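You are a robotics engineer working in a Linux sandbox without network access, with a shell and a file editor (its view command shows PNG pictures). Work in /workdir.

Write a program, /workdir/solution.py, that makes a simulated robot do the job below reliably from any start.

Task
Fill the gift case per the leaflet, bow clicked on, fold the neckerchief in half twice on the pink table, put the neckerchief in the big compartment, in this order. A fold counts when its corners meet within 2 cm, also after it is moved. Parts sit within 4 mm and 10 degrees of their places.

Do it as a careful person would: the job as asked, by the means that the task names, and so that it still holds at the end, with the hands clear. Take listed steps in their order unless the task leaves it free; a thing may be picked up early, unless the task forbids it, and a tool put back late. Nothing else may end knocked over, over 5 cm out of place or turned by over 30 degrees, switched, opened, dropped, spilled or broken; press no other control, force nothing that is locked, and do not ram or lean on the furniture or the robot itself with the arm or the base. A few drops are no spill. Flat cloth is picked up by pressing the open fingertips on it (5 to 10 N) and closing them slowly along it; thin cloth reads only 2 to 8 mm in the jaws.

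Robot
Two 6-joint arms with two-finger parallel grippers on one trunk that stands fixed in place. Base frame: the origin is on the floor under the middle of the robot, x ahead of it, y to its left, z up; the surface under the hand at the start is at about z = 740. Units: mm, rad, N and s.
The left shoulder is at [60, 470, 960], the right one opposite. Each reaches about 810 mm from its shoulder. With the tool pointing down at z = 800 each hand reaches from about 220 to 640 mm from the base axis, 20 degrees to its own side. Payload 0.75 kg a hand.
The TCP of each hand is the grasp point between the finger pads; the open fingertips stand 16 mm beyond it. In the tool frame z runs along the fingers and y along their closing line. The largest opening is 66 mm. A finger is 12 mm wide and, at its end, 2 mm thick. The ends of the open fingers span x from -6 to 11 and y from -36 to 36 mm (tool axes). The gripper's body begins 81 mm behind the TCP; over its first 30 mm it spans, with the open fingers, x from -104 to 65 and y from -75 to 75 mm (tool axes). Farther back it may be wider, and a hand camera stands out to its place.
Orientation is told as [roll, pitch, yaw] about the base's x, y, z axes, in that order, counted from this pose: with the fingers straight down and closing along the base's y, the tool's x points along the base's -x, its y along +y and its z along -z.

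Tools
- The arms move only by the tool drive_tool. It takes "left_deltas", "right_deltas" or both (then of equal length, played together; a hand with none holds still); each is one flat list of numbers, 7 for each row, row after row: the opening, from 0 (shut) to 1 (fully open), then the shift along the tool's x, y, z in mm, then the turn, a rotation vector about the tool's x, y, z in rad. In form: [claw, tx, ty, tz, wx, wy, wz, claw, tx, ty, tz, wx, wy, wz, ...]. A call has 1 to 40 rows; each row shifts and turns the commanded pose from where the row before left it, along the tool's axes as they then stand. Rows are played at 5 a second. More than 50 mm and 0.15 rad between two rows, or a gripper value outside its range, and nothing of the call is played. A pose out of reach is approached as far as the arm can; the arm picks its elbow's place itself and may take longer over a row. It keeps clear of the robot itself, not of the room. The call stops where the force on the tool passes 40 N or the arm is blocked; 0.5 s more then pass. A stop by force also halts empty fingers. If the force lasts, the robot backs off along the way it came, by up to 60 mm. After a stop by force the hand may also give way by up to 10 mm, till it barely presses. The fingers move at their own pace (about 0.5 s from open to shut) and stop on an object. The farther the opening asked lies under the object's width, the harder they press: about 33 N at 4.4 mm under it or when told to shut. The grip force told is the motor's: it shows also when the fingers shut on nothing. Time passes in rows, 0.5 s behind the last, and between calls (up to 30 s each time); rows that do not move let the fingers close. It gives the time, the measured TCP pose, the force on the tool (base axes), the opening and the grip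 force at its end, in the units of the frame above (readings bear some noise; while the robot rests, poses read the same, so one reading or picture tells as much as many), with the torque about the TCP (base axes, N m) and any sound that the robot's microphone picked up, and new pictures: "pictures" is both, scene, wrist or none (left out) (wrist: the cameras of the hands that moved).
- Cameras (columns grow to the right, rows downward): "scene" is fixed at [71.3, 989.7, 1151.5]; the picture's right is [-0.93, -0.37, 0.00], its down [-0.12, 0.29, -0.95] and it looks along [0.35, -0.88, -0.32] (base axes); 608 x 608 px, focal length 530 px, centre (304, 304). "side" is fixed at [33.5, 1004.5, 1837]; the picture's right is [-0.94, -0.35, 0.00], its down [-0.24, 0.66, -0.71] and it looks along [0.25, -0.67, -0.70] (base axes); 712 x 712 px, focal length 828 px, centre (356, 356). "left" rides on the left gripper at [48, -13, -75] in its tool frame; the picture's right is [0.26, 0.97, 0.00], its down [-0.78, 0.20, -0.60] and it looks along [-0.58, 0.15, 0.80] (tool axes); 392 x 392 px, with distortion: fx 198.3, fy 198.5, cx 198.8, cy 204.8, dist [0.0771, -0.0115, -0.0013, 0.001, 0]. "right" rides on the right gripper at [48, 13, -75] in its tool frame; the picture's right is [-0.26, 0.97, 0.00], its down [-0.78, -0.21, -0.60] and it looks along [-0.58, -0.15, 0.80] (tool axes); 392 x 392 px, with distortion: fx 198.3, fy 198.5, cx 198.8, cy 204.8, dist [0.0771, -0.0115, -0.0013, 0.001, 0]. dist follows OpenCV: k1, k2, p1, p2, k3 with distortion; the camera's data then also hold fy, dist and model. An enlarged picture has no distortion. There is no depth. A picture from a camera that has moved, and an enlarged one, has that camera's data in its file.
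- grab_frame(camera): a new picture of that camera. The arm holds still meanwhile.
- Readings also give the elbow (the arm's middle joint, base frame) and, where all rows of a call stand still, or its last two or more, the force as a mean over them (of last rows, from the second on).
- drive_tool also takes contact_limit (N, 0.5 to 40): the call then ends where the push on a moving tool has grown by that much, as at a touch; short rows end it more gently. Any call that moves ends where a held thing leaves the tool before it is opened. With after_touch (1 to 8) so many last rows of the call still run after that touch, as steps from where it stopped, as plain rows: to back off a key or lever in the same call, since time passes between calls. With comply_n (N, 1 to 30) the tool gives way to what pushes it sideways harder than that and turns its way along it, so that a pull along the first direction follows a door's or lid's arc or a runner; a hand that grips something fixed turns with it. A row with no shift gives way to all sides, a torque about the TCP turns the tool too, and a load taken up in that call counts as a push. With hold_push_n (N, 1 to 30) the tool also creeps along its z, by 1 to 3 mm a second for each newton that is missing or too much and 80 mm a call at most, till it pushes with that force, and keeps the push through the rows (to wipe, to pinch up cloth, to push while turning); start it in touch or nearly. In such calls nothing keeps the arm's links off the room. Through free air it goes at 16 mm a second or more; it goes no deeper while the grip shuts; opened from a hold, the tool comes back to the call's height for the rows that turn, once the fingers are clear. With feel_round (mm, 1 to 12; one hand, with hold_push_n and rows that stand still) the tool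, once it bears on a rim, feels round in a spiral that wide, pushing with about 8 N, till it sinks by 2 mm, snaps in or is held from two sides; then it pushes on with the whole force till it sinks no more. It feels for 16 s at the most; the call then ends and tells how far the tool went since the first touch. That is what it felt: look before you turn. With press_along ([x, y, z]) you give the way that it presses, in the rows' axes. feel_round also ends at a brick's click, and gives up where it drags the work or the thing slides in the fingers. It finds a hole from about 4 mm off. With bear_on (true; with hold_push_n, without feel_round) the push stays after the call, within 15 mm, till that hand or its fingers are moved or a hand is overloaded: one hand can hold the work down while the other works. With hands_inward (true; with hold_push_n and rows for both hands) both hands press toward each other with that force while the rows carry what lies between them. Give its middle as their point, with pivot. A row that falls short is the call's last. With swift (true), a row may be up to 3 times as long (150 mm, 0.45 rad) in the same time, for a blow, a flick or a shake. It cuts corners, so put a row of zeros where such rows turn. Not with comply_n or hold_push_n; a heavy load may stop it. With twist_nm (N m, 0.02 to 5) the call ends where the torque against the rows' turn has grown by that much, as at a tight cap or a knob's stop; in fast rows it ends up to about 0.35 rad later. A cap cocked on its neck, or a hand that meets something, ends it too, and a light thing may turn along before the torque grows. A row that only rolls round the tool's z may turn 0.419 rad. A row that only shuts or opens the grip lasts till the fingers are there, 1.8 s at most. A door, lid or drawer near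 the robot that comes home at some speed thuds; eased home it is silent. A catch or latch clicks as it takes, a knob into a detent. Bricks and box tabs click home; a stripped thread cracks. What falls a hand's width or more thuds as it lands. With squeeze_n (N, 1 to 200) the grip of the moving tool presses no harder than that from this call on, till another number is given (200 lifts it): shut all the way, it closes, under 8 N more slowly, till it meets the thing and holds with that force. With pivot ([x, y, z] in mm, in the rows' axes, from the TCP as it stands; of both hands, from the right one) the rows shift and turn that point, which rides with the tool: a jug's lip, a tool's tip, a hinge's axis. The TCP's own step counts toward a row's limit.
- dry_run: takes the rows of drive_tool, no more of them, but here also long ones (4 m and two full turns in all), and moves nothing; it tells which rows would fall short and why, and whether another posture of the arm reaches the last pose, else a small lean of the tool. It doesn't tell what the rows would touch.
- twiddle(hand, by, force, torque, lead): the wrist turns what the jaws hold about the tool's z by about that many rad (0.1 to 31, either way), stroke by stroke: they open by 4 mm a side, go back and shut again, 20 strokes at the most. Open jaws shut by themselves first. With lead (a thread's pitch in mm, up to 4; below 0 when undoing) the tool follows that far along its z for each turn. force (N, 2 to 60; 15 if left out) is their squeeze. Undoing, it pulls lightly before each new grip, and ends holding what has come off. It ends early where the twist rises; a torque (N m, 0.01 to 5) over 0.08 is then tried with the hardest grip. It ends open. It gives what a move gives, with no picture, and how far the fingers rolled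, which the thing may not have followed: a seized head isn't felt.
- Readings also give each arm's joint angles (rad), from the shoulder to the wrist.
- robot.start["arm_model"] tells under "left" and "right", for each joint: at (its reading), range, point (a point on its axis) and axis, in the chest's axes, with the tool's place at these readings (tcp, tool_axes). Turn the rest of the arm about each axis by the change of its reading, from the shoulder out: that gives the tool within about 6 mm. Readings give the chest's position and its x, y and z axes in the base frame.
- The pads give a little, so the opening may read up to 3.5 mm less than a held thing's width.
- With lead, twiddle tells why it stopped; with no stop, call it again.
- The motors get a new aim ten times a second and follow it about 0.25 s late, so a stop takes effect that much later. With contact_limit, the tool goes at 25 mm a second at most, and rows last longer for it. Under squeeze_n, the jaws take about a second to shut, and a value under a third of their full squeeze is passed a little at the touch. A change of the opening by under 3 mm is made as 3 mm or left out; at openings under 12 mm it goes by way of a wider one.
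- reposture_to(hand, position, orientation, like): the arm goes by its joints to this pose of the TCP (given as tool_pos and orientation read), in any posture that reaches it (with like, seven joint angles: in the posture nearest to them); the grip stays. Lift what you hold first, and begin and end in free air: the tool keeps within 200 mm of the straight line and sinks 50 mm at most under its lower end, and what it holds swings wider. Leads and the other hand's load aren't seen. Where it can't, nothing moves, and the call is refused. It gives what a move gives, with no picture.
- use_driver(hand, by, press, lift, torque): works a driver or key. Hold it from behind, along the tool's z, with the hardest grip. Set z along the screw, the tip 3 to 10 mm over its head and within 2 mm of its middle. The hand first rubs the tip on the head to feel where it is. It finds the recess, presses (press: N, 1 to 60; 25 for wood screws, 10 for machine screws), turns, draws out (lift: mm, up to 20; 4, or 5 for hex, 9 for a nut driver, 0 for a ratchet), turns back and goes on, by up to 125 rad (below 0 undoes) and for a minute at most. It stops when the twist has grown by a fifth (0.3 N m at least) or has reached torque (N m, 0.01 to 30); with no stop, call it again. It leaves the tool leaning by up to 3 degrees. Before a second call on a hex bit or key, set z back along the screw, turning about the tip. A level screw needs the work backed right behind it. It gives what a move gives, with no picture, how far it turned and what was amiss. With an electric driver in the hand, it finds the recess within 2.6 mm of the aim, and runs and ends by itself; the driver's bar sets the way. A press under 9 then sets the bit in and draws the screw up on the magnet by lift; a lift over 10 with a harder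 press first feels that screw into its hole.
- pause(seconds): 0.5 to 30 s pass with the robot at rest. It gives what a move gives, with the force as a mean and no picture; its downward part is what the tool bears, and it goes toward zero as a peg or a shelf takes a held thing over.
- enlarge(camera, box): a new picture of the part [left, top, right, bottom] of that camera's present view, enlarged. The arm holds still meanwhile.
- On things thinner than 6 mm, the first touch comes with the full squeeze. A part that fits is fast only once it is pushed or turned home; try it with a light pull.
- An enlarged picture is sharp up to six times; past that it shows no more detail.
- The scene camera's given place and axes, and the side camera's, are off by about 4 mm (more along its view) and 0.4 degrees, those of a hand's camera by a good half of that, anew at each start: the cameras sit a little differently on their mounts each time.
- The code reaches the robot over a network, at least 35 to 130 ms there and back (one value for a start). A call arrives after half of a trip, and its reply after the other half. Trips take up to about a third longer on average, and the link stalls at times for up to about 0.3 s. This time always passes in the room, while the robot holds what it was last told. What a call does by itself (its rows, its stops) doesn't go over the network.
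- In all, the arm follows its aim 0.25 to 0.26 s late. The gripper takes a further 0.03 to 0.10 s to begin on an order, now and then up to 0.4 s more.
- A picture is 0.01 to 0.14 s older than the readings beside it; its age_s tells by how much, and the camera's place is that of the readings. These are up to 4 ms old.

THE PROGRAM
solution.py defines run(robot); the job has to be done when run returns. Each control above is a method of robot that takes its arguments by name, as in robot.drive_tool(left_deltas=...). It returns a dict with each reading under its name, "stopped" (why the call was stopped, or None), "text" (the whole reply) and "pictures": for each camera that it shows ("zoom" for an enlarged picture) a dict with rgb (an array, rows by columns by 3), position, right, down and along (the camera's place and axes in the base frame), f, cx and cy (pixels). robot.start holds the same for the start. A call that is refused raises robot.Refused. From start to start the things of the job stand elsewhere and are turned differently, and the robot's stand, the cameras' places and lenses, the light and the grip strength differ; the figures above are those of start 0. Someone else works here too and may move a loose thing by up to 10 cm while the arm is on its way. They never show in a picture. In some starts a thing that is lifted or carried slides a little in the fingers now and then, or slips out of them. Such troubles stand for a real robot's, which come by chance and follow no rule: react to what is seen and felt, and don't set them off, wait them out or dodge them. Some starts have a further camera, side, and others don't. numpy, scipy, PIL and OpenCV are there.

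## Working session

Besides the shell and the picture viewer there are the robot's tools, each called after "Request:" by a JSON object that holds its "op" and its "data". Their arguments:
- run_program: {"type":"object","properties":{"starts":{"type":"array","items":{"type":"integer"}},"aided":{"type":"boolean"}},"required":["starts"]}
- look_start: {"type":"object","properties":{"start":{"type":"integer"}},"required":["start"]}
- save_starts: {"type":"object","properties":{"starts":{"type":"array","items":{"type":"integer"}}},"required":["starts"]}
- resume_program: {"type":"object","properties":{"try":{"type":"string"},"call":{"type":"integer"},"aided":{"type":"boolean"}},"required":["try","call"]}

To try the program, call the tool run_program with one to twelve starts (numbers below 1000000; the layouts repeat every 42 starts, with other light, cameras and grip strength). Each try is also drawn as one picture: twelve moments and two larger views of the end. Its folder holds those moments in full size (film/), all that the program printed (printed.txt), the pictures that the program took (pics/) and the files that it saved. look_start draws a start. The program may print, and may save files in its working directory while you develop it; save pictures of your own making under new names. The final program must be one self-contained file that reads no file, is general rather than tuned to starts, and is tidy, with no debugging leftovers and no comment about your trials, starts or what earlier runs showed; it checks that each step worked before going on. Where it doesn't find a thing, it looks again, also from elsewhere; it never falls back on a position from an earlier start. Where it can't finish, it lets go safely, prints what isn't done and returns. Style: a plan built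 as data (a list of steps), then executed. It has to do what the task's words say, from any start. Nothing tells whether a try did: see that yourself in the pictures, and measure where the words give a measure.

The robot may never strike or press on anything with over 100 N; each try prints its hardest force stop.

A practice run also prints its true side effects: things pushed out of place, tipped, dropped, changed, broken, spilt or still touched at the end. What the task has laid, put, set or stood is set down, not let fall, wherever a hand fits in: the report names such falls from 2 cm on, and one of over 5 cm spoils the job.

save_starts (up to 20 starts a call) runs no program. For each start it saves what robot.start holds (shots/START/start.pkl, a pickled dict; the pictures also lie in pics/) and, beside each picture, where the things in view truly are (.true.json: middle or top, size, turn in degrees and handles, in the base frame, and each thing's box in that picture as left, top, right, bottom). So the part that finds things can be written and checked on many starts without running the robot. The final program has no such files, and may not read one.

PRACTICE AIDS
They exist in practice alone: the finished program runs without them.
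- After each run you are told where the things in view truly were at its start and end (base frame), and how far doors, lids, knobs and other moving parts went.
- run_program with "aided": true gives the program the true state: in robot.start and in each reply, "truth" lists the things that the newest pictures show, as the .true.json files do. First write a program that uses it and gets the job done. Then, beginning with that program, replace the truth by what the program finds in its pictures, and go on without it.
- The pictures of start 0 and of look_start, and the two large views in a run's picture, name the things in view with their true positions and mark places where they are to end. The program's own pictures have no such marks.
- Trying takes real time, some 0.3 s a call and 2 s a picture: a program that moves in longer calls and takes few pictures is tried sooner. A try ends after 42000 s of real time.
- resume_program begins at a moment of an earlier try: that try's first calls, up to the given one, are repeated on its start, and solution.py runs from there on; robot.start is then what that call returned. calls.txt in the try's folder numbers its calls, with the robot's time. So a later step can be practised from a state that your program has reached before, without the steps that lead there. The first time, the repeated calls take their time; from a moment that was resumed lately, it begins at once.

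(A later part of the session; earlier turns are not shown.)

```bash
cd /workdir; cat src/s4*.py src/s6*.py
```

```text
# ---------------------------------------------------------------------------------------------
# Pictures
# ---------------------------------------------------------------------------------------------

def sample(image, pixels):
    return cv2.remap(image, pixels.astype(np.float32), None, cv2.INTER_LINEAR, borderMode=cv2.BORDER_REPLICATE)


def tint(rgb):
    logs = np.log((rgb + 20) / np.float32(TABLE_RGB.mean() + 20))
    return np.stack([logs[..., 0] - logs[..., 1], logs[..., 2] - logs[..., 1], logs.mean(-1)], -1)


def likeness(tints, colour):
    mean, spread = np.array(COLOURS[colour], np.float32)
    red, blue, light = ((tints[..., k] - mean[k]) / spread[k] for k in range(3))
    if colour in ("table", "cream"):  # these often lie in shadow
        light = np.maximum(light, 0.55 * light)
    return np.square(np.square(6 / (6 + red * red + blue * blue + light * light)))


class View:
    """A picture, balanced on the table's colour, with the camera that took it."""
    STRANGE = 0.0002  # the likeness of any pixel to colours that are not listed

    def __init__(self, picture, camera, balance=1.0, arms=()):
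        self.camera, self.pose, self.arms = camera, camera.pose(), list(arms)
        self.rgb = cv2.GaussianBlur((np.asarray(picture["rgb"]) * balance).astype(np.float32), (0, 0), 0.7)
        self.size = np.array(self.rgb.shape[1::-1])
        self.focal = np.array([picture["f"], picture.get("fy", picture["f"])])
        self.centre = np.array([picture["cx"], picture["cy"]]) - 0.5
        self.distortion = np.array(picture.get("dist", np.zeros(5)), float)
        self.tints, self.masks = tint(self.rgb), {}

    def keep(self):
        """Unties a hand camera's view from the arm, so that it stays of use when that moves on."""
        self.camera = copy.copy(self.camera)
        tool = self.camera.parent = copy.copy(self.camera.parent)
        tool.wobble = tool.belief.clone(tool.wobble)
        return self

    def project(self, points):
        local = apply(inv(self.pose), points)
        x, y = np.moveaxis(local[..., :2] / np.maximum(local[..., 2:], 1e-3), -1, 0)
        k1, k2, p1, p2, _ = self.distortion
        r2 = np.minimum(x * x + y * y, 3)
        gain = 1 + k1 * r2 + k2 * r2 * r2 + np.clip(2 * (p1 * y + p2 * x), -0.1, 0.1)
        return np.stack([x * gain + p2 * r2, y * gain + p1 * r2], -1) * self.focal + self.centre

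    def rays(self, pixels):
        flat = (np.asarray(pixels, float) - self.centre) / self.focal
        if self.distortion.any():
            flat = cv2.undistortPoints(flat[:, None], np.eye(3), self.distortion)[:, 0]
        return unit(np.c_[flat, np.ones(len(flat))]) @ self.pose[:3, :3].T

    def shows(self, pixels, margin=0):
        return ((pixels > margin) & (pixels < self.size - 1 - margin)).all(-1)

    def grid(self, count):
        steps = (np.arange(count) + 0.5) / count
        return np.stack(np.meshgrid(steps, steps), -1).reshape(-1, 2) * self.size

    def likeness_to_any(self):
        return sum(likeness(self.tints, colour) for colour in COLOURS)

    def chance(self, pixels, colour, against=""):
        """The chance that these pixels have the colour rather than the other one, or any other."""
        if (colour, against) not in self.masks:
            own = likeness(self.tints, colour)
            if against:
                total = own + likeness(self.tints, against)
            else:
                total = self.likeness_to_any - sum(likeness(self.tints, name) for name in PALE - {colour} if colour in PALE)
            self.masks[colour, against] = np.uint8(255 * own / (total + self.STRANGE))
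        return sample(self.masks[colour, against], pixels) / np.float32(255)


def cast(view, scene, pixels):
    """For each pixel: distance, index in the scene, solid and colour of what should be seen there."""
    rays, eye = view.rays(pixels), view.pose[:3, 3]
    depth, colour = np.full(len(rays), np.inf), np.full(len(rays), "", "U8")
    index, solid = np.full((2, len(rays)), -1)
    for k, (shape, pose) in enumerate(scene):
        near = np.flatnonzero(norm(np.cross(rays, apply(pose, shape.middle) - eye), axis=1) < shape.radius)
        if len(near):
            reach, hit = shape.cast(apply(inv(pose), eye), rays[near] @ pose[:3, :3])
            closer = reach < depth[near]
            near, hit = near[closer], hit[closer]
            depth[near], index[near], solid[near], colour[near] = reach[closer], k, hit, shape.colours[hit]
    return depth, index, solid, colour


class Outline:
    """Points on the visible outline of a shape, with the colours expected on both sides."""

    def __init__(self, view, shape, pose, others, count=300):
        self.view = view
        eye = view.pose[:3, 3]
        facing = shape.planes[:, :3] @ apply(inv(pose), eye) + shape.planes[:, 3] > 0
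        edges = shape.edges[facing[shape.edges[:, 2]] != facing[shape.edges[:, 3]]]
        starts, ends = apply(pose, shape.points[edges[:, 0]]), apply(pose, shape.points[edges[:, 1]])
        lengths = np.r_[0, np.cumsum(norm(ends - starts, axis=1))]
        along = np.interp((np.arange(4000) + 0.5) / 4000 * lengths[-1], lengths, np.arange(len(lengths)))
        edge = along.astype(int)
        points = starts[edge] + (ends - starts)[edge] * (along - edge)[:, None]
        pixels = view.project(points)
        tangents = view.project(points + unit(ends - starts)[edge] * lengths[-1] / 4000) - pixels
        run = np.cumsum(norm(tangents, axis=1) * view.shows(pixels, 5))
        keep = np.flatnonzero(np.diff(run // max(2.5, run[-1] / count), prepend=0))
        self.points, self.pixels, self.normals = points[keep], pixels[keep], unit(tangents[keep] @ [[0, 1], [-1, 0]])
        self.pairs, self.trust = [], np.zeros(0)
        if len(keep):
            self.keep_visible(edges[edge[keep], 4], [(shape, pose)] + others)

    def keep_visible(self, solids, scene):
        view = self.view
        sides = np.r_[self.pixels - 1.2 * self.normals, self.pixels + 1.2 * self.normals]
        depth, index, solid, colour = (a.reshape(2, -1) for a in cast(view, scene, sides))
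        own = (index == 0) & (solid == solids)
        flip = own[1]
        self.normals[flip] *= -1
        depth[:, flip], colour[:, flip] = depth[::-1, flip], colour[::-1, flip]
        distance = norm(self.points - view.pose[:3, 3], axis=1)
        keep = ((own[0] != own[1]) & (colour[0] != colour[1]) & (colour[0] != "")
                & (depth[1] > distance * (1 - 8 / view.focal[0]) - 3))
        self.points, self.pixels, self.normals = self.points[keep], self.pixels[keep], self.normals[keep]
        inner, outer = colour[:, keep]
        self.pairs = [(pair, (inner == pair[0]) & (outer == pair[1])) for pair in sorted(set(zip(inner, outer)))]
        self.trust = np.where(outer == "", 0.3, 1.0)
        self.scale = view.focal[0] / distance[keep]
        self.beyond = 3.0 * self.scale[:, None] * self.normals
        if len(self):
            self.beyond[cast(view, scene, self.pixels + 1.4 * self.beyond)[3] != outer] = 0

    def __len__(self):
        return len(self.points)

    def telling(self):
        """How much this view can tell about the shape, from 0 to 1."""
        return min(1.0, self.trust.sum() / 50)

    def contrast(self, pixels, gap):
        """How well the colours on both sides of trial places (point, trial, 2) fit, from 0 to 1."""
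        fit = np.zeros(pixels.shape[:2])
        for pair, chosen in self.pairs:
            places, step = pixels[chosen], gap * self.normals[chosen, None]
            outside = self.view.chance(places + step, *pair)
            if pair == ("wood", "table"):  # a glint on the rim looks like a strip of the table
                outside = np.maximum(outside, self.view.chance(places + step + self.beyond[chosen, None], *pair))
            fit[chosen] = self.view.chance(places - step, *pair) * (1 - outside)
        return fit

    def match(self, reach):
        """For each point, the offset of the best edge along its normal, and how good that is."""
        steps = np.arange(-reach - 2, reach + 3)
        pixels = self.pixels[:, None] + steps[:, None] * self.normals[:, None]
        across = (self.normals @ [[0, 1], [-1, 0]])[:, None]
        profile = sum(sample(self.view.rgb, pixels + k * across) for k in (-1, 0, 1)) / 3
        slope = norm(profile[:, 2:] - profile[:, :-2], axis=2) / 2
        before, here, after = slope[:, :-2], slope[:, 1:-1], slope[:, 2:]
        contrast = np.maximum(self.contrast(pixels[:, 2:-2], 2.2), 0.1)
        quality = ((here >= before) & (here > after)) * np.clip(here / 6, 0, 1) * contrast
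        offsets = steps[2:-2] + np.clip((before - after) / np.minimum(before - 2 * here + after, -1e-6) / 2, -1, 1)
        best = (quality * here ** 0.3 * np.exp(-0.5 * (offsets / reach) ** 2)).argmax(1)
        rows = np.arange(len(self))
        return offsets[rows, best], quality[rows, best]

    def flows(self):
        """How each point moves in the picture for a motion of the shape: (point, 2, 6)."""
        slopes = np.stack([self.view.project(self.points + 0.01 * axis) - self.pixels for axis in np.eye(3)], -1) * 100
        return np.concatenate([slopes, np.cross(self.points[:, None], slopes)], -1)


def search(outlines, flows, dice):
    """The mix of the flows (for each outline: point, 2, mode), each of unit spread, that fits best."""
    slopes = [np.einsum("pi,pim->pm", outline.normals, flow) for outline, flow in zip(outlines, flows)]
    weights = unit(np.array([outline.telling() + 1e-6 for outline in outlines])) ** 2
    squares, modes = np.linalg.eigh(sum(slope.T @ slope / len(slope) for slope in slopes))
    modes = modes[:, squares > 1.5][:, -8:]
    count = modes.shape[1]
    mean, root, best = np.zeros(count), np.eye(count) * 1.2, np.zeros((1, count))
    for _ in range(7 if squares[-1] > 4 else 0):
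        trials = np.r_[best[:1], mean + dice.standard_normal((300, count)) @ root.T]
        blurs = [norm(slope @ modes @ root) / np.sqrt(len(slope)) for slope in slopes]
        scores = -0.006 * np.square(trials).sum(1)
        for outline, flow, blur, weight in zip(outlines, flows, blurs, weights):
            pixels = outline.pixels[:, None] + (flow @ modes @ trials.T).transpose(0, 2, 1)
            contrast = outline.contrast(pixels, 2.2) + outline.contrast(pixels, max(2.2, 0.5 * blur))
            scores += weight * outline.trust @ contrast / outline.trust.sum()
        best = trials[np.argsort(-scores)[:25]]
        mean, root = best[:8].mean(0), np.linalg.cholesky(np.cov(best.T) * 1.2 + 1e-6 * np.eye(count))
        if max(blurs) < 1.5:
            break
    return modes @ best[0]


def refine(outlines, flows, now, reach):
    """Moves the outlines onto edges within reach: (mix of the flows, information, share of each that fits)."""
    matches, change = [outline.match(reach) for outline in outlines], now
    for scale in (reach, reach / 2, reach / 3, reach / 3):
        information, pull, shares = np.eye(len(now)), 0.0, []
        for outline, flow, (offsets, quality) in zip(outlines, flows, matches):
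            slopes, noise = np.einsum("pi,pim->pm", outline.normals, flow), np.hypot(0.55, 0.25 * outline.scale)
            misses = offsets - slopes @ (change - now)
            confirmed = np.where(quality > 0.25, abs(misses) < 2.5 * noise, 0.5 * (quality > 0.05) * (abs(misses) < noise))
            shares.append(outline.trust @ confirmed / outline.trust.sum())
            weights = quality * outline.trust / (1 + (misses / np.maximum(scale, noise)) ** 2) ** 2
            weights /= noise ** 2 * max(1.0, outline.trust.sum() / 40)
            information = information + slopes.T @ (weights[:, None] * slopes)
            pull = pull + slopes.T @ (weights * (offsets + slopes @ now))
        change = np.linalg.solve(information, pull)
    return change, information, np.array(shares)


UNSEEN = 0.36  # the share that is credited to an outline which no view shows


def fit(views, node, scene, dice, need):
    """Fits the node's outline to all views at once; gives the share of it that they confirm.

    The belief takes the result over if that is as much as needed.
    """
    belief, share = node.belief, UNSEEN
    prior, certainty = belief.mean, 0.0
    for reach in (0, 6, 3, 2):
        outlines = []
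        for view in views:
            view.pose = view.camera.pose()
            others = scene + [entry for entry in view.arms if entry[0] is not node.shape]
            outlines.append(Outline(view, node.shape, node.pose(), others, 400 if reach else 130))
        outlines = [outline for outline in outlines if len(outline) >= 8]
        if not outlines:
            share = 0.0 if reach else UNSEEN
            break
        views = [outline.view for outline in outlines]
        effect = np.vstack([node.motions() - view.camera.motions() for view in views])
        values, vectors = np.linalg.eigh(effect @ belief.cov @ effect.T)
        spreads = np.sqrt(np.maximum(values, 0) + 1e-10)
        effect = vectors.T @ effect / spreads[:, None]
        gain = belief.cov @ effect.T
        flows = [outline.flows() @ root for outline, root in zip(outlines, np.split(vectors * spreads, len(views)))]
        if reach:
            change, information, shares = refine(outlines, flows, effect @ (belief.mean - prior), reach)
            certainty = gain @ (np.eye(len(change)) - inv(information)) @ gain.T
            weights = [outline.telling() for outline in outlines] * (0.4 + shares)
            share = (weights @ shares + 0.25 * UNSEEN) / (weights.sum() + 0.25)
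        else:
            change = search(outlines, flows, dice)
        belief.mean = prior + gain @ change
    else:  # DEV
        [trace(o.view, node, o, s) for o, s in zip(outlines, shares)]  # DEV
    belief.mean, belief.cov = (belief.mean, belief.cov - certainty) if share >= need else (prior, belief.cov)
    for view in views:
        view.pose = view.camera.pose()
    return share


class TableMap:
    """Colours seen over the table, layer by layer, as several views agree on them."""
    CELL = 4.0
    XS, YS = np.arange(150, 950, CELL), np.arange(-850, 850, CELL)

    def __init__(self, views, known=()):
        self.views, self.layers = views, {}
        self.depths = [np.minimum(cast(view, view.arms + [(STAND, np.eye(4)), *known], view.grid(100))[0], 1e4)
                       for view in views]
        patches = cv2.findContours(cv2.erode(np.uint8(self.layer("table", 1) > 0.3), np.ones((7, 7))),
                                   cv2.RETR_EXTERNAL, cv2.CHAIN_APPROX_SIMPLE)[0]
        patches = [patch for patch in patches if cv2.contourArea(patch) > 300]
        self.top = np.full((len(self.XS), len(self.YS)), not patches, np.uint8)
        if patches:
            cv2.fillConvexPoly(self.top, cv2.convexHull(np.vstack(patches)), 1)
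        self.top &= np.any([norm(self.grid(0) - shoulder, axis=2) < 850 for shoulder in SHOULDERS.values()], 0)

    def grid(self, height):
        return np.stack(np.meshgrid(self.XS, self.YS, [TABLE_Z + height], indexing="ij"), -1)[:, :, 0]

    def layer(self, colour, height):
        if height not in self.layers:
            seen, total, grid = dict.fromkeys(COLOURS, 0), 0.6, self.grid(height)
            for view, depth in zip(self.views, self.depths):
                at, distance = np.float32(view.project(grid)), norm(grid - view.pose[:3, 3], axis=2)
                free = cv2.erode(depth.reshape(100, 100).astype(np.float32), np.ones((3, 3)))
                sharpness = np.float32(np.minimum(1, 2.5 * view.focal[0] / distance) ** 2)
                weight = view.shows(at) * (sample(free, at / view.size * 100 - 0.5) > distance) * sharpness
                seen, total = {name: seen[name] + view.chance(at, name) * weight for name in seen}, total + weight
            seen["rack"] += seen["ply"]  # it is partly hidden by the dividers that stand in it
            self.layers[height] = {name: seen[name] / total for name in seen}
        return self.layers[height][colour]

    def find(self, shape, colours, stances, count=4):
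        """The likeliest poses of a shape as (score, pose); stances are its poses over the origin."""
        found = []
        half = int(shape.radius / self.CELL) + 5
        steps = np.arange(-half, half + 1) * self.CELL
        for stance, yaws in stances:
            top = apply(stance, shape.points)[:, 2].max()
            slices = []
            for height in [h for h in (1, 14, 30, 54, 120, 200) if h < top]:
                grid = np.stack(np.meshgrid(steps, steps, [height], indexing="ij"), -1).reshape(-1, 3)
                distances = shape.distances(apply(inv(stance), grid))
                for colour in colours:
                    distance = distances[:, shape.colours == colour].min(1).reshape(len(steps), -1)
                    inside, around = distance < 1, (distance > 6) & (distance < 20)
                    if inside.any():
                        kernel = inside / inside.sum() - 0.7 * around / around.sum()
                        slices.append((self.layer(colour, height), kernel.astype(np.float32)))
            for yaw in yaws:
                spin = cv2.getRotationMatrix2D((half, half), np.degrees(yaw), 1)
                scores = sum(cv2.filter2D(layer, -1, cv2.warpAffine(kernel, spin, kernel.shape),
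                                          borderType=cv2.BORDER_CONSTANT) for layer, kernel in slices)
                scores *= self.top / len(slices)
                for _ in range(count):
                    i, j = np.unravel_index(scores.argmax(), scores.shape)
                    found.append((scores[i, j], frame((self.XS[i], self.YS[j], TABLE_Z), (0, 0, yaw)) @ stance))
                    scores[max(i - 6, 0):i + 7, max(j - 6, 0):j + 7] = -1
        best = []
        for score, pose in sorted(found, key=lambda entry: -entry[0]):
            if all(norm(pose[:3, 3] - other[:3, 3]) > 25 or pose[2, :3] @ other[2, :3] < 0.9 for _, other in best):
                best.append((score, pose))
        return best[:count]


# ---------------------------------------------------------------------------------------------
# The workplace as the robot knows it
# ---------------------------------------------------------------------------------------------

def surface_points(shape, spacing):
    """Points along all edges of a shape."""
    starts, ends = shape.points[shape.edges[:, 0]], shape.points[shape.edges[:, 1]]
    points = np.vstack([np.linspace(a, b, int(norm(b - a) / spacing) + 2) for a, b in zip(starts, ends)])
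    return points[np.unique((points / (spacing / 2)).round(), axis=0, return_index=True)[1]]


ARM_POINTS = {link: surface_points(ARM_SHAPES[link], 18) for link in (3, 5)}
FINGER_POINTS = surface_points(fingers(20), 9)


def hand_at(tip, yaw, lean=0.0, towards=None):
    """A tool pose by its fingertips' place; with lean they point out along the heading towards."""
    towards = yaw if towards is None else towards
    return frame(tip, (0, 0, towards)) @ frame(turn=(0, -lean, 0)) @ yawed(yaw - towards) @ TOOL_DOWN @ frame(-FINGERTIP)


class World:
    def __init__(self, robot):
        self.robot, self.belief, self.dice = robot, Belief(), np.random.default_rng(0)
        self.arms = {side: Arm(robot, self.belief, side) for side in SHOULDERS}
        self.cameras, self.balances, self.first_views = {}, {}, {}
        self.case, self.racks, self.parts, self.things = None, [], [], []
        for name, picture in robot.start["pictures"].items():
            self.add_camera(name, picture)
        self.fixed_cameras = [name for name in self.cameras if name not in self.arms]

    def add_camera(self, name, picture):
        axes = Rotation.from_matrix(np.array([picture[key] for key in ("right", "down", "along")]).T)
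        pose = frame(picture["position"], axes.as_rotvec())
        if name in self.arms:
            tool = self.arms[name].tool
            camera = Node(self.belief, tool, inv(tool.pose()) @ pose, (2.5, 2, 3.5, 0.004, 0.004, 0.004), name=name)
        else:
            camera = Node(self.belief, None, pose, (6, 6, 6, 0.006, 0.006, 0.006), name=name)
        view = View(picture, camera)
        pixels = view.project(block(np.arange(230, 700, 10), np.arange(-450, 450, 10), [TABLE_Z]))
        colours = sample(view.rgb, pixels[view.shows(pixels)][None])[0]
        pink = (abs(tint(colours) - COLOURS["table"][0]) < (0.13, 0.18, 0.6)).all(1)
        self.cameras[name] = camera
        self.balances[name] = TABLE_RGB / np.median(colours[pink], 0) if pink.sum() > 50 else np.ones(3)
        self.first_views[name] = View(picture, camera, self.balances[name], self.arm_shapes())

    def add(self, name, shape):
        return Node(self.belief, None, np.eye(4), np.zeros(6), shape, name)

    def scene(self, without=None):
        """The things on the table and the furniture, as (shape, pose)."""
        return [(TABLE, np.eye(4)), (STAND, np.eye(4))] + [(node.shape, node.pose()) for node in self.things
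                                                           if node is not without]

    def arm_shapes(self):
        return [entry for arm in self.arms.values() for entry in arm.shapes()]

    def develop(self, name, picture):
        """A view in which the known things have their usual brightness."""
        view = View(picture, self.cameras[name], self.balances[name], self.arm_shapes())
        pixels = view.grid(24)
        colours, tints = cast(view, self.scene() + view.arms, pixels)[3], sample(view.tints, pixels[None])[0]
        excess = [0.0] * 10
        for colour, weight in (("table", 4), ("cream", 2), ("rack", 1), ("wood", 1), ("purple", 1)):
            misses = tints[colours == colour] - COLOURS[colour][0]
            excess += list(misses[norm(misses[:, :2], axis=1) < 0.12, 2]) * weight
        return View(picture, view.camera, self.balances[name] * np.exp(-1.1 * np.median(excess)), view.arms)

    def picture(self, name, points=None):
        """A new view from a camera, enlarged round the given points; None if it can't show them."""
        camera, whole = self.cameras[name], self.first_views[name]
        if points is None:
            return self.develop(name, self.robot.grab_frame(camera=name)["pictures"][name])
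        pixels = whole.project(apply(whole.pose @ inv(camera.pose()), points))
        if not whole.shows(pixels).any():
            return None
        pixels = np.clip(pixels, 0, whole.size)
        width = int(np.clip(np.ptp(pixels, axis=0).max() * 1.1 + 16, whole.size[0] / 6, whole.size.min()))
        corner = np.clip((pixels.min(0) + pixels.max(0) - width) / 2, 0, whole.size - width).astype(int)
        reply = self.robot.enlarge(camera=name, box=[*corner.tolist(), *(corner + width).tolist()])
        return self.develop(name, reply["pictures"]["zoom"])

    def pictures(self, arm, points=None):
        views = [self.picture(name, points) for name in self.fixed_cameras + [arm.side]]
        return [view for view in views if view]

    def fit(self, views, node, need=0.5):
        return fit(views, node, self.scene(node), self.dice, need)

    def choose(self, node, views, guesses, enough=np.inf):
        """Keeps the best confirmed of the guesses (bonus, pose or None for the present one, spread)."""
        before = best = (UNSEEN + 0.08, self.belief.mean, self.belief.cov, node.parent, node.anchor)
        for bonus, pose, spread in guesses:
            self.belief.mean, self.belief.cov = before[1].copy(), before[2].copy()
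            node.parent, node.anchor = before[3:]
            if pose is None:
                node.loosen(spread)
            else:
                node.put(None, pose, spread)
            merit = bonus + self.fit(views, node, 0)
            note("candidate", node.name, node.pose()[:3, 3], bonus, merit - bonus)  # DEV
            if merit > best[0]:
                best = (merit, self.belief.mean, self.belief.cov, node.parent, node.anchor)
            if best[0] > enough:
                break
        _, self.belief.mean, self.belief.cov, node.parent, node.anchor = best
        return best is not before

    def identify(self, node, views, candidates, spread):
        """Puts the node at one of the candidates (score, pose), if the views confirm it."""
        guesses = [(0.5 * score - 0.05, pose, spread) for score, pose in candidates
                   if score > max(0.04, 0.5 * candidates[0][0])]
        found = self.choose(node, views, guesses)
        if found and node not in self.things:
            self.things.append(node)
        return found

    def track(self, node, views, spread, scales=(1, 4, 4, 12)):
        """Measures a node again that has likely moved by the spread, but maybe by much more."""
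        return self.choose(node, views, [(-0.03 * np.log(scale), None, np.multiply(spread, scale))
                                         for scale in scales], 0.7)
```

```bash
cd /workdir; cat src/s7*.py src/s8*.py src/sz*.py
```

```text
# ---------------------------------------------------------------------------------------------
# Finding a way
# ---------------------------------------------------------------------------------------------

class Room:
    """What one arm has to keep clear of."""

    def __init__(self, world, arm, ignore=(), parked=False):
        self.arm = arm
        solids = [(TABLE, np.eye(4)), (STAND, np.eye(4))]
        solids += [(node.shape, node.pose()) for node in world.things if node not in ignore and node is not arm.held]
        solids += [entry for other in world.arms.values() if other is not arm and not parked for entry in other.shapes()]
        self.solids = [(shape, inv(pose)) for shape, pose in solids]

    def gap(self, points, enough=30.0):
        gap = enough
        for shape, inverse in self.solids:
            local = apply(inverse, points)
            local = local[((local > shape.low - gap) & (local < shape.high + gap)).all(1)]
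            if len(local):
                gap = min(gap, shape.distances(local).min())
        return gap

    def arm_gap(self, pose):
        frames = link_frames(self.arm.side, joints_for(self.arm.side, pose))
        return self.gap(np.vstack([apply(frames[link], points) for link, points in ARM_POINTS.items()]))


def finger_points(opening):
    return FINGER_POINTS + np.sign(FINGER_POINTS) * (0, opening / 2 - 10, 0)


def within_reach(arm, pose):
    """The pose, shifted level towards or away from the shoulder as little as it takes."""
    outwards = unit((pose[:3, 3] - LINKS[5, 2] * pose[:3, 2] - SHOULDERS[arm.side]) * (1, 1, 0))
    for shift in sorted(range(-400, 200, 5), key=abs):
        if arm.reaches(frame(outwards * shift) @ pose):
            return frame(outwards * shift) @ pose
    raise Trouble("out of reach")


def upright_hand(arm, tip, yaw, margin=0.08):
    """The least leaning pose that brings the fingertips there."""
    for lean in np.arange(0, 1.15, 0.04):
        pose = hand_at(tip, yaw, lean, heading(tip - SHOULDERS[arm.side]))
        if arm.reaches(pose, margin):
            return pose
    return None


def route(arm, goal, load, height, tuck):
    """Poses that lift the load to the height, swing it over, tucked in by so many mm, and lower it."""
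    def lifted(pose):
        return raised(pose, max(0, TABLE_Z + height - apply(pose, load)[:, 2].min()))

    start = arm.pose()
    ends = [within_reach(arm, lifted(pose)) for pose in (start, goal)]
    first, last = (joints_for(arm.side, pose) for pose in ends)
    count = int(max(norm(ends[1][:3, 3] - ends[0][:3, 3]) / 35, abs(last - first).max() / 0.13, tuck / 12)) + 1
    swing = []
    for share in np.arange(1, count) / count:
        pose = link_frames(arm.side, first + (last - first) * share)[-1]
        inwards = unit((SHOULDERS[arm.side] - pose[:3, 3]) * (1, 1, 0))
        swing.append(within_reach(arm, lifted(frame(inwards * tuck * np.sin(np.pi * share)) @ pose)))
    return line(start, ends[0], 22) + swing + ends[1:] + line(ends[1], goal, 18)


def travel(world, arm, goal):
    """Takes the hand to the goal, over and round whatever is in the way."""
    room, load = Room(world, arm), finger_points(max(arm.grip, arm.tool.opening))
    if arm.held:
        load = np.r_[load, apply(arm.held.local(), surface_points(arm.held.shape, 12))]

    def clearance(pose):
        return min(room.gap(apply(pose, load)), room.arm_gap(pose))

    wanted, routes = min(14, clearance(arm.pose()) - 1, clearance(goal) - 1), []
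    lowest = 0 if norm((goal - arm.pose())[:2, 3]) < 20 else 62
    for tuck, height in itertools.product((0, 70, 140), (lowest, 90, 118, 170)):
        poses = route(arm, goal, load, height, tuck)
        routes.append((min(map(clearance, poses)), poses))
        if routes[-1][0] >= wanted:
            break
    gap, poses = max(routes, key=lambda entry: entry[0])
    if gap < min(wanted, 3) - 2:
        raise Trouble("no free way for the arm")
    arm.follow([arm.tool.readings_at(pose) for pose in poses])


def park(world, arm):
    rest = hand_at(SHOULDERS[arm.side] * (1, 1.25, 1) + (250, 0, 0), 0)
    if norm(arm.pose()[:3, 3] - rest[:3, 3]) > 60:
        travel(world, arm, rest)


def make_way(world, arm):
    for other in world.arms.values():
        if other is not arm:
            park(world, other)


# ---------------------------------------------------------------------------------------------
# The parts and how they are found
# ---------------------------------------------------------------------------------------------

QUARTER = np.pi / 2


def spins(count, span=2 * np.pi):
    return np.arange(count) * span / count


class Kind:
    """A sort of part.  It is held across its y axis, with the fingertips at one of the grips (x, z)."""

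    def __init__(self, name, shape, colour, symmetry, width, grips, squeeze, rocking=0.002):
        self.name, self.shape, self.colour, self.symmetry = name, shape, colour, symmetry
        self.width, self.grips, self.squeeze = width, grips, squeeze
        self.slip = np.array([1, 0.05 + 5 * rocking, 1, rocking, 0.025 + rocking, rocking])
        self.standing = frame((0, 0, -shape.low[2])), spins(36 // symmetry, 2 * np.pi / symmetry)
        self.lying = frame((0, 0, -shape.low[1]), (QUARTER, 0, 0)), spins(36)


LONG = Kind("long divider", LONG_DIVIDER, "ply", 2, 5, [(22, 2)], 30)
SHORT = Kind("short divider", SHORT_DIVIDER, "ply", 2, 4, [(0, 2)], 30)
GREETING = Kind("greeting card", CARD, "card", 2, 2, [(0, 3)], 30)
SOAP = Kind("soap box", Shape([(centred(38, 38, 78), "green")]), "green", 4, 38, [(0, 15)], 12)
INCENSE = Kind("incense box", Shape([(centred(38, 38, 78), "blue")]), "blue", 4, 38, [(0, 15)], 12)
ROSE = Kind("rose water bottle", bottle("rose", "gold"), "rose", 24, 24.8, [(0, 25)], 25)
AMBER = Kind("amber oil bottle", bottle("amber", "black"), "amber", 24, 24.8, [(0, 25)], 25)
RIBBON = Kind("red bow", BOW, "red", 8, 38, [(0, -5)], 25, rocking=0.04)


# Fingertip places (ahead of the case, aside from it, height) and turns of the hand.
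LOOKOUTS = ((-50, 40, 930, -0.2), (-120, -10, 865, -1.5), (40, 210, 980, -1.6), (50, 420, 990, -1.5),
            (-130, 250, 920, -1.0), (-60, 260, 980, 0.4))


def look_round(world, arm):
    """Views of this arm's half of the table; the case and the fingers in them calibrate the arm."""
    sign, case, views = np.sign(SHOULDERS[arm.side][1]), world.case.pose(), []
    make_way(world, arm)
    arm.grip = FULL_OPENING
    for x, y, z, yaw in LOOKOUTS:
        travel(world, arm, within_reach(arm, hand_at((case[0, 3] + x, case[1, 3] + sign * y, z), sign * yaw)))
        view = world.picture(arm.side)
        world.track(world.case, [view], np.zeros(6))
        world.fit([view], arm.hand)
        views.append(view.keep())
    return views


def find_case(world):
    views = [world.first_views[name] for name in world.fixed_cameras + list(world.arms)]
    world.case = world.add("gift case", CASE)
    facing_leaflet = [(np.eye(4), np.radians(np.arange(-80, 81, 10)))]
    for _ in range(2):
        candidates = TableMap(views).find(CASE, ["cream", "wood"], facing_leaflet, 2)
        if world.identify(world.case, views[:-2], candidates * 3, on_table(20, 0.12)):
            return
        for arm in world.arms.values():
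            park(world, arm)
        views = [world.picture(name) for name in world.fixed_cameras + list(world.arms)]
    raise Trouble("the gift case is not to be seen")


def free_slots(world, part):
    """The rack slots that the part can stand in, as (rack, pose in it)."""
    row = (-54, -18, 18, 54)
    shape, offsets = {LONG: (LONG_RACK, [0]), SHORT: (SHORT_RACK, row), GREETING: (SHORT_RACK, row)}.get(part.kind, (0, ()))
    taken = [other.pose() for other in world.parts if other is not part and other in world.things]
    slots = [(rack, frame((0, y, FLOOR - part.shape.low[2]))) for rack in world.racks if rack.shape is shape for y in offsets]
    return [(rack, pose) for rack, pose in slots if all(norm((rack.pose() @ pose - other)[:3, 3]) > 15 for other in taken)]


def colour_share(world, views, part, pose):
    """How much of the part's colour shows where it would be seen at that pose."""
    seen = []
    for view in views:
        outline = Outline(view, part.shape, pose, world.scene(part) + view.arms, 60)
        if len(outline):
            inside = outline.pixels - 1.8 * outline.normals
            seen += list(view.chance(inside[None], part.kind.colour, "table")[0])
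    return np.sum(seen) / (len(seen) + 10)


def find_part(world, part, table):
    """Searches the racks and the whole table top."""
    kind = part.kind
    taken = [other.pose()[:3, 3] for other in world.parts if other is not part and other in world.things]
    racked = [rack.pose() @ pose for rack, pose in free_slots(world, part)]
    racked = [(colour_share(world, table.views, part, pose) - 0.2, pose) for pose in racked]
    if racked and world.identify(part, table.views, [max(racked, key=lambda entry: entry[0])], on_table(1, 0.01)):
        return True
    loose = [(score, pose) for score, pose in table.find(kind.shape, [kind.colour], [kind.standing])
             if all(norm(pose[:2, 3] - place[:2]) > 20 for place in taken)]
    if kind.symmetry in (4, 8):
        loose += [(score, pose @ yawed(np.pi / kind.symmetry)) for score, pose in loose[:1]]
    return world.identify(part, table.views, loose, on_table(5, 1.2 / kind.symmetry if kind.symmetry > 2 else 0.08))


def survey(world):
    for arm in world.arms.values():
        arm.resync()
    find_case(world)
    views = [world.first_views[name] for name in world.fixed_cameras]
    for side in ("right", "left"):
        views += look_round(world, world.arms[side])
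    views[:len(world.fixed_cameras)] = [world.picture(name) for name in world.fixed_cameras]
    take_stock(world, views)


def search_for_parts(world):
    """Looks round again for the parts that have gone missing."""
    for side in ("left", "right"):
        missing = [part for part in world.parts if part not in world.things]
        if missing:
            views = look_round(world, world.arms[side]) + [world.picture(name) for name in world.fixed_cameras]
            table = TableMap(views, world.scene()[2:])
            for part in missing:
                find_part(world, part, table)


def take_stock(world, views):
    table = TableMap(views, world.scene()[2:])
    for name, shape, colour, yaws, spread in (("leaflet", LEAFLET, "paper", np.radians(np.arange(-40, 41, 8)), 15),
                                              ("long rack", LONG_RACK, "rack", spins(18, np.pi), 6),
                                              ("short rack", SHORT_RACK, "rack", spins(18, np.pi), 6),
                                              ("neckerchief", CLOTH, "purple", spins(15, QUARTER), 8)):
        node = world.add(name, shape)
        if not world.identify(node, views, table.find(shape, [colour], [(np.eye(4), yaws)]), on_table(spread, 0.08)):
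            note("MISSING", name)  # DEV
            continue
        if colour == "rack":
            world.racks.append(node)
        table = TableMap(views, world.scene()[2:])
        node.loosen(on_table(0.5, 0.003))
    for kind in (SOAP, INCENSE, ROSE, AMBER, RIBBON, SHORT, SHORT, SHORT, GREETING, LONG):
        part = world.add(kind.name, kind.shape)
        part.kind, part.place = kind, None
        world.parts.append(part)
        find_part(world, part, table)
    compare(world)  # DEV


# ---------------------------------------------------------------------------------------------
# The plan
# ---------------------------------------------------------------------------------------------

CELL_X = -108.25
INTO_SLOTS = [(0, 0, 34), (0, 0, 21)]
ALONG_DIVIDER = [(-3, 0, 41), (-3, 0, 35), (1.4, 0, 33.5), (1.4, 0, 26), (0, 0, 21)]
INTO_CELL = [(0, 0, 42), (0, 0, 10)]
PLAN = [
    ("look round", survey, ()),
    ("draw the case near", draw_case_near, ()),
    ("long divider", fit_part, (LONG, Place((-79, 0, FLOOR + 19), QUARTER, INTO_SLOTS, (1.5, 2.5)))),
    *[("short divider", fit_part, (SHORT, Place((CELL_X, y, FLOOR + 19), 0, ALONG_DIVIDER, (0, 1.3))))
      for y in (-50, 0, 50)],
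    ("incense box", fit_part, (INCENSE, Place((CELL_X, -75.5, FLOOR + 39), 0, INTO_CELL))),
    ("soap box", fit_part, (SOAP, Place((CELL_X, 75.5, FLOOR + 39), 0, INTO_CELL))),
    ("amber oil bottle", fit_part, (AMBER, Place((CELL_X, -25, FLOOR + 45), 0, INTO_CELL))),
    ("rose water bottle", fit_part, (ROSE, Place((CELL_X, 25, FLOOR + 45), 0, INTO_CELL))),
    ("greeting card", fit_part,
     (GREETING, Place((PIN_X, CLIP_Y, RIM + 23), QUARTER, [(0, 0, 16), (0, 0, 5)], (1.5, 0)))),
    ("bow", fit_part, (RIBBON, Place((PIN_X, 0, RIM + 12), 0, [(0, 0, 11), (0, 0, 2)], (1.5, 1.5), clicks=True))),
]
TRIES = 6


def carry_out(world, name, action, arguments):
    """Repeats a step till its own checks pass; tells whether they did."""
    for _ in range(TRIES):
        try:
            let_go(world)
            action(world, *arguments)
            return True
        except (Trouble, world.robot.Refused) as trouble:
            print(f"{name}: {trouble}")
            note("TROUBLE", trouble)  # DEV
    return False
```

```bash
cd /workdir; cat src/s9*.py
```

```text
# ---------------------------------------------------------------------------------------------
# Filling the case
# ---------------------------------------------------------------------------------------------

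class Place:
    """Where a part belongs in the case, or rests in another holder.

    The way in leads through the given offsets from there, with the hand stirring by so many mm
    along x and y.
    """

    def __init__(self, middle, yaw, way, stir=(0, 0), clicks=False, holder=None):
        self.local, self.way = frame(middle, (0, 0, yaw)), np.array(way, float)
        self.stir, self.clicks, self.holder, self.height = stir, clicks, holder, way[0][2] + 5

    def pose(self, world, offset=(0, 0, 0)):
        return (self.holder or world.case).pose() @ frame(offset) @ self.local

    def offsets(self):
        pace = 0.5 if any(self.stir) else 4.0
        steps = np.vstack([np.linspace(a, b, int((a - b)[2] / pace) + 2)[1:] for a, b in zip(self.way, self.way[1:])])
        angles = np.arange(len(steps) - 2)
        steps[:-2, :2] += np.c_[np.cos(angles), np.sin(angles)] * self.stir
        return steps


def strain(arm, pose, lift):
    """How awkward a pose is for the arm; infinite if it, or the pose so much higher, is out of reach."""
    lean = np.arccos(np.clip(-pose[2, 2], -1, 1))
    if lean > 1.25:
        return np.inf
    joints = arm.tool.readings_at(pose)
    margin = min((joints - JOINT_MIN).min(), (JOINT_MAX - joints).min())
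    if margin < 0.04 or not arm.reaches(raised(pose, lift)):
        return np.inf
    return lean + 0.05 / margin + 0.08 * abs(joints[5]) + 0.1 * abs(joints[3])


def best_turn(room, kind, pose, grasp, opening, lift):
    """Of the tool poses that the part's symmetry allows for a grasp: (cost, pose) of the best."""
    options = [pose @ yawed(angle) @ grasp for angle in spins(kind.symmetry)]
    best = np.inf, None
    for cost, option in sorted(((strain(room.arm, o, lift), o) for o in options), key=lambda entry: entry[0]):
        if cost >= best[0]:
            break
        gap = min(room.gap(apply(option, finger_points(opening)), 15), room.arm_gap(option) - 6)
        if gap > 1 and cost + 2 / gap < best[0]:
            best = cost + 2 / gap, option
    return best


def plan_grasp(world, part, start, goal, lift):
    """The best (cost, arm, tool pose) to take a part at start so that it can be set down at goal."""
    kind, best = part.kind, (np.inf, None, None)
    for arm in world.arms.values():
        room = Room(world, arm, [part], parked=True)
        for (x, z), tilt in itertools.product(kind.grips, np.radians(sorted(range(-150, 151, 5), key=abs))):
            grasp = frame((x, 0, z), (0, tilt, 0)) @ TOOL_DOWN @ frame(-FINGERTIP)
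            leans = [np.arccos(np.clip(-(pose @ grasp)[2, 2], -1, 1)) for pose in (start, goal) if pose[2, 2] > 0.9]
            if sum(leans) < best[0]:
                setting = best_turn(room, kind, goal, grasp, kind.width + 8, lift)[0]
                if setting < best[0]:
                    taking, pose = best_turn(room, kind, start, grasp, kind.width + 18, 25)
                    if setting + taking < best[0]:
                        best = setting + taking, arm, pose
    return best


def around(node, margin):
    low, high = node.shape.low - margin, node.shape.high + margin
    return apply(node.pose(), block(*zip(low, high)))


def sight_landmarks(world, arm, views):
    """Brings the case, and with it the arm's calibration, up to date."""
    world.track(world.case, views, on_table(0.8, 0.006))
    for node in world.racks + [part for part in world.parts if part.place and part.kind in (LONG, SHORT)]:
        world.fit(views, node, 0.55)
    if not arm.held:
        world.fit([view for view in views if view.camera.name == arm.side], arm.hand, 0.55)


def check_loose_parts(world, views):
    """Finds those parts again that have been moved."""
    gone = [part for part in world.parts if part in world.things and not part.parent
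            and world.fit(views, part, np.inf) < UNSEEN - 0.05]
    if gone:
        note("GONE", [part.name for part in gone])  # DEV
        world.things = [node for node in world.things if node not in gone]
        table = TableMap(views, world.scene()[2:])
        for part in gone:
            find_part(world, part, table)


def take(world, part, goal, lift):
    """Picks the part up so that it can be set down at the goal; gives the arm that holds it."""
    kind = part.kind
    cost, arm, pose = plan_grasp(world, part, part.pose(), goal, lift)
    if arm is None:
        raise Trouble("no way to grasp it")
    note("take", part.name, arm.side, cost, np.degrees(joints_for(arm.side, pose)), np.degrees(np.arccos(-pose[2, 2])))  # DEV
    grasp = inv(part.pose()) @ pose
    make_way(world, arm)
    arm.grip = kind.width + 18
    above = apply(part.pose(), part.shape.points)[:, 2].max() + 14 - apply(pose, FINGERTIP)[2]
    travel(world, arm, within_reach(arm, raised(pose, TABLE_Z + 135 - pose[2, 3])))
    views = world.pictures(arm)
    sight_landmarks(world, arm, views)
    check_loose_parts(world, views)
    if part not in world.things or norm((part.pose() @ grasp - pose)[:3, 3]) > 8:
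        raise Trouble("it has been moved")
    travel(world, arm, within_reach(arm, raised(pose, above)))
    views = world.pictures(arm, around(part, 25))
    sight_landmarks(world, arm, views)
    if not world.track(part, views, on_table(2, 0.05)):
        world.things.remove(part)
        raise Trouble("it is not where it was")
    compare(world, [part.name])  # DEV
    if norm(turn_of(inv(pose) @ part.pose() @ grasp)) > 0.2 or norm((part.pose() @ grasp - pose)[:3, 3]) > 10:
        raise Trouble("it has been moved")
    pose = part.pose() @ grasp
    arm.settle(raised(pose, above - 9), 1.6)
    arm.settle(pose, 1.5, height=1.5)
    arm.set_grip(0, squeeze_n=kind.squeeze)
    note("gripped", arm.tool.opening)  # DEV
    if abs(arm.tool.opening - kind.width + 1) > 4.5 or arm.tool.opening < 0.3:
        raise Trouble("the fingers missed it")
    held = inv(grasp)
    held[[0, 2], 3] = (inv(arm.pose()) @ part.pose())[[0, 2], 3]
    part.put(arm.tool, held, kind.slip + (0.5, 0.25, 0.5, 0.013, 0.015, 0.013))
    part.place = None
    arm.held = part
    arm.move(raised(arm.pose(), 20))
    return arm


def sight_held(world, arm, place):
    """Measures the held part and its place together."""
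    part = arm.held
    views = world.pictures(arm, np.r_[around(part, 5), apply(place.pose(world), centred(70, 70, 30))])
    sight_landmarks(world, arm, views)
    if arm.tool.opening < 0.3 or not world.track(part, views, part.kind.slip):
        raise Trouble("it is not in the hand")
    note("held", world.belief.mean[part.slots] * [1, 1, 1, 57, 57, 57])  # DEV
    compare(world, [part.name])  # DEV


def misfit(world, part, place):
    """How far the part is off its place: (shift in the place's axes, angle)."""
    pose = inv(place.pose(world)) @ part.pose()
    turns = spins(120 if part.kind.symmetry > 8 else part.kind.symmetry)
    return pose[:3, 3], min(norm(turn_of(yawed(angle) @ pose)) for angle in turns)


def insert(world, arm, place):
    """One try at leading the held part into its place; tells whether it is in."""
    part, kind = arm.held, arm.held.kind
    pose = best_turn(Room(world, arm), kind, place.pose(world), inv(part.local()), kind.width + 8, place.height)[1]
    if pose is None:
        raise Trouble("its place is out of reach")
    spin = inv(place.pose(world)) @ pose @ part.local()

    def tool_at(*offset):
        return place.pose(world, offset) @ spin @ inv(part.local())

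    def height():
        return misfit(world, part, place)[0][2]

    travel(world, arm, within_reach(arm, tool_at(0, 0, place.height + 6)))
    sight_held(world, arm, place)
    arm.settle(tool_at(*place.way[0]), point=part.local()[:3, 3])
    arm.heard = ""
    arm.follow([arm.tool.readings_at(tool_at(*offset)) for offset in place.offsets()])
    note("entered", (arm.pose() - tool_at(*place.way[-1]))[:3, 3], arm.force)  # DEV
    entered = height() < place.way[-1, 2] + 4.5
    if entered:
        sight_held(world, arm, place)
        shift, angle = misfit(world, part, place)
        note("misfit", shift, np.degrees(angle))  # DEV
        if any(place.stir):
            entered = norm(shift[:2]) < 3 and shift[2] < place.way[-1, 2] + 5 and angle * part.shape.radius < 4
        else:
            arm.settle(tool_at(0, 0, 3), 1.0, part.local()[:3, 3])
    if entered:
        arm.move(tool_at(0, 0, -1.5), step=4)
        note("down", (arm.pose() - tool_at(0, 0, 0))[:3, 3], arm.force, arm.heard)  # DEV
        entered = height() < 4
    if place.clicks:
        for force in (10, 16, 22, 28, 34):
            if entered and not arm.heard:
                arm.push(-force * UP)
                note("push", force, height(), arm.force, arm.heard)  # DEV
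        entered = bool(arm.heard)
        arm.move(raised(arm.pose(), 0.5))
    if not entered:
        note("RETRY", part.name)  # DEV
        arm.move(within_reach(arm, raised(arm.pose(), place.height - height())), step=5)
    return entered


def withdraw(arm, opening, height):
    """Opens the fingers and draws them straight up, till their tips are at that height."""
    arm.set_grip(min(opening, FULL_OPENING))
    arm.move(within_reach(arm, raised(arm.pose(), max(0, height - apply(arm.pose(), FINGER_POINTS)[:, 2].min()))))


def seat(world, arm, place):
    """Sets the held part into the place, lets go and measures where it has ended."""
    part, spread = arm.held, (1.5, 1.5, 1.5, 0.02, 0.02, 0.02)
    if not any(insert(world, arm, place) for _ in range(5)):
        raise Trouble("it does not go in")
    part.put(None, part.pose(), spread)
    arm.held = None
    withdraw(arm, part.kind.width + 9, around(part, 0)[:, 2].max() + 15)
    views = world.pictures(arm, around(part, 30))
    sight_landmarks(world, arm, views)
    if not place.holder:
        part.put(world.case, inv(world.case.pose()) @ part.pose(), np.zeros(6))
    seen = world.track(part, views, spread)
    shift, angle = misfit(world, part, place)
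    note("SEATED", part.name[:5], seen, shift, np.degrees(angle), "true", true_misfit(part, place))  # DEV
    if not seen:
        world.things.remove(part)
    elif not place.holder and norm(shift) < 3.3 and angle < 0.13:
        part.place = place


def resting_places(world, arm):
    """Free rack slots and spots on the table where the held part could be set down."""
    part, room = arm.held, Room(world, arm, parked=True)
    for rack, pose in free_slots(world, part):
        yield Place(pose[:3, 3], 0, [(0, 0, 16), (0, 0, 5)], (1.5, 1.5), holder=rack)
    ground = world.add("table", None)
    circle = turned([(r, TABLE_Z + 14) for r in np.arange(0, part.shape.high[0] + 60, 15)])
    spots = block(np.arange(290, 560, 20), world.case.pose()[1, 3] + np.arange(-300, 460, 20), [0])
    for spot in sorted(spots, key=lambda spot: abs(norm((spot - SHOULDERS[arm.side])[:2]) - 430)):
        if room.gap(circle + spot) > 10:
            for yaw in spins(8, np.pi):
                yield Place(spot + (TABLE_Z - part.shape.low[2]) * UP, yaw, [(0, 0, 16), (0, 0, 9)], holder=ground)


def let_go(world):
    """Sets down what the hands hold, and takes them clear."""
    for arm in world.arms.values():
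        part = arm.held
        if part and arm.tool.opening < max(0.3, part.kind.width - 6):
            world.things.remove(part)
            part = arm.held = None
        if part:
            room = Room(world, arm)
            for place in resting_places(world, arm):
                if best_turn(room, part.kind, place.pose(world), inv(part.local()), part.kind.width + 8, 30)[0] < 3:
                    seat(world, arm, place)
                    break
        elif arm.tip()[2] < TABLE_Z + 105:
            withdraw(arm, arm.tool.opening + 10, TABLE_Z + 110)


def fit_part(world, kind, place):
    """Fetches a part of that kind and sets it into the place."""
    holder = next((arm for arm in world.arms.values() if arm.held), None)
    parts = [part for part in world.parts if part.kind is kind and not part.place]
    if not any(part in world.things for part in parts):
        search_for_parts(world)
    parts = [part for part in parts if part in world.things]
    if not parts:
        raise Trouble("it is not to be seen")
    part = holder.held if holder else min(parts, key=lambda part: norm(misfit(world, part, place)[0]))
    seat(world, holder or take(world, part, place.pose(world), place.height), place)
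    if not part.place:
        raise Trouble("it does not sit right")


def draw_case_near(world):
    """Where the clip is at the very end of the arm's reach, pulls the case up to 3 cm nearer."""
    card, case = next(part for part in world.parts if part.kind is GREETING), world.case.pose()
    arm = min(world.arms.values(), key=lambda a: norm(card.pose()[:3, 3] - SHOULDERS[a.side]))
    excess = norm((apply(case, (PIN_X, CLIP_Y, 0)) - arm.tool.mount.pose()[:3, 3])[:2]) - 655
    handle = np.array([-112, 103.5 * np.sign(SHOULDERS[arm.side][1]), 0])
    room, hull = Room(world, arm, [world.case], parked=True), surface_points(CASE, 15) + (0, 0, 10)
    pulls = [unit(handle) * length for length in (30, 24, 18, 12) if length < excess]
    pulls = [pull for pull in pulls if room.gap(apply(case, hull + pull)) > 7]
    grasp = hand_at(handle + (0, 0, 22), 0)
    if not pulls or not arm.reaches(case @ grasp) or room.gap(apply(case @ grasp, finger_points(24))) < 4:
        return
    make_way(world, arm)
    arm.grip = 24
    travel(world, arm, raised(case @ grasp, 30))
    arm.settle(raised(case @ grasp, 20), 2.0)
    arm.move(case @ grasp)
    arm.set_grip(0, squeeze_n=30)
    arm.move(case @ frame(pulls[0]) @ inv(case) @ arm.pose(), step=4)
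    world.case.anchor = world.case.anchor @ frame(pulls[0])
    arm.set_grip(18)
    arm.move(raised(arm.pose(), 60))
    world.track(world.case, world.pictures(arm, around(world.case, 20)), on_table(4, 0.03))
    note("PULLED", inv(case) @ world.case.pose()[:, 3], true_misfit(card, PLAN[-1][2][1]))  # DEV
```

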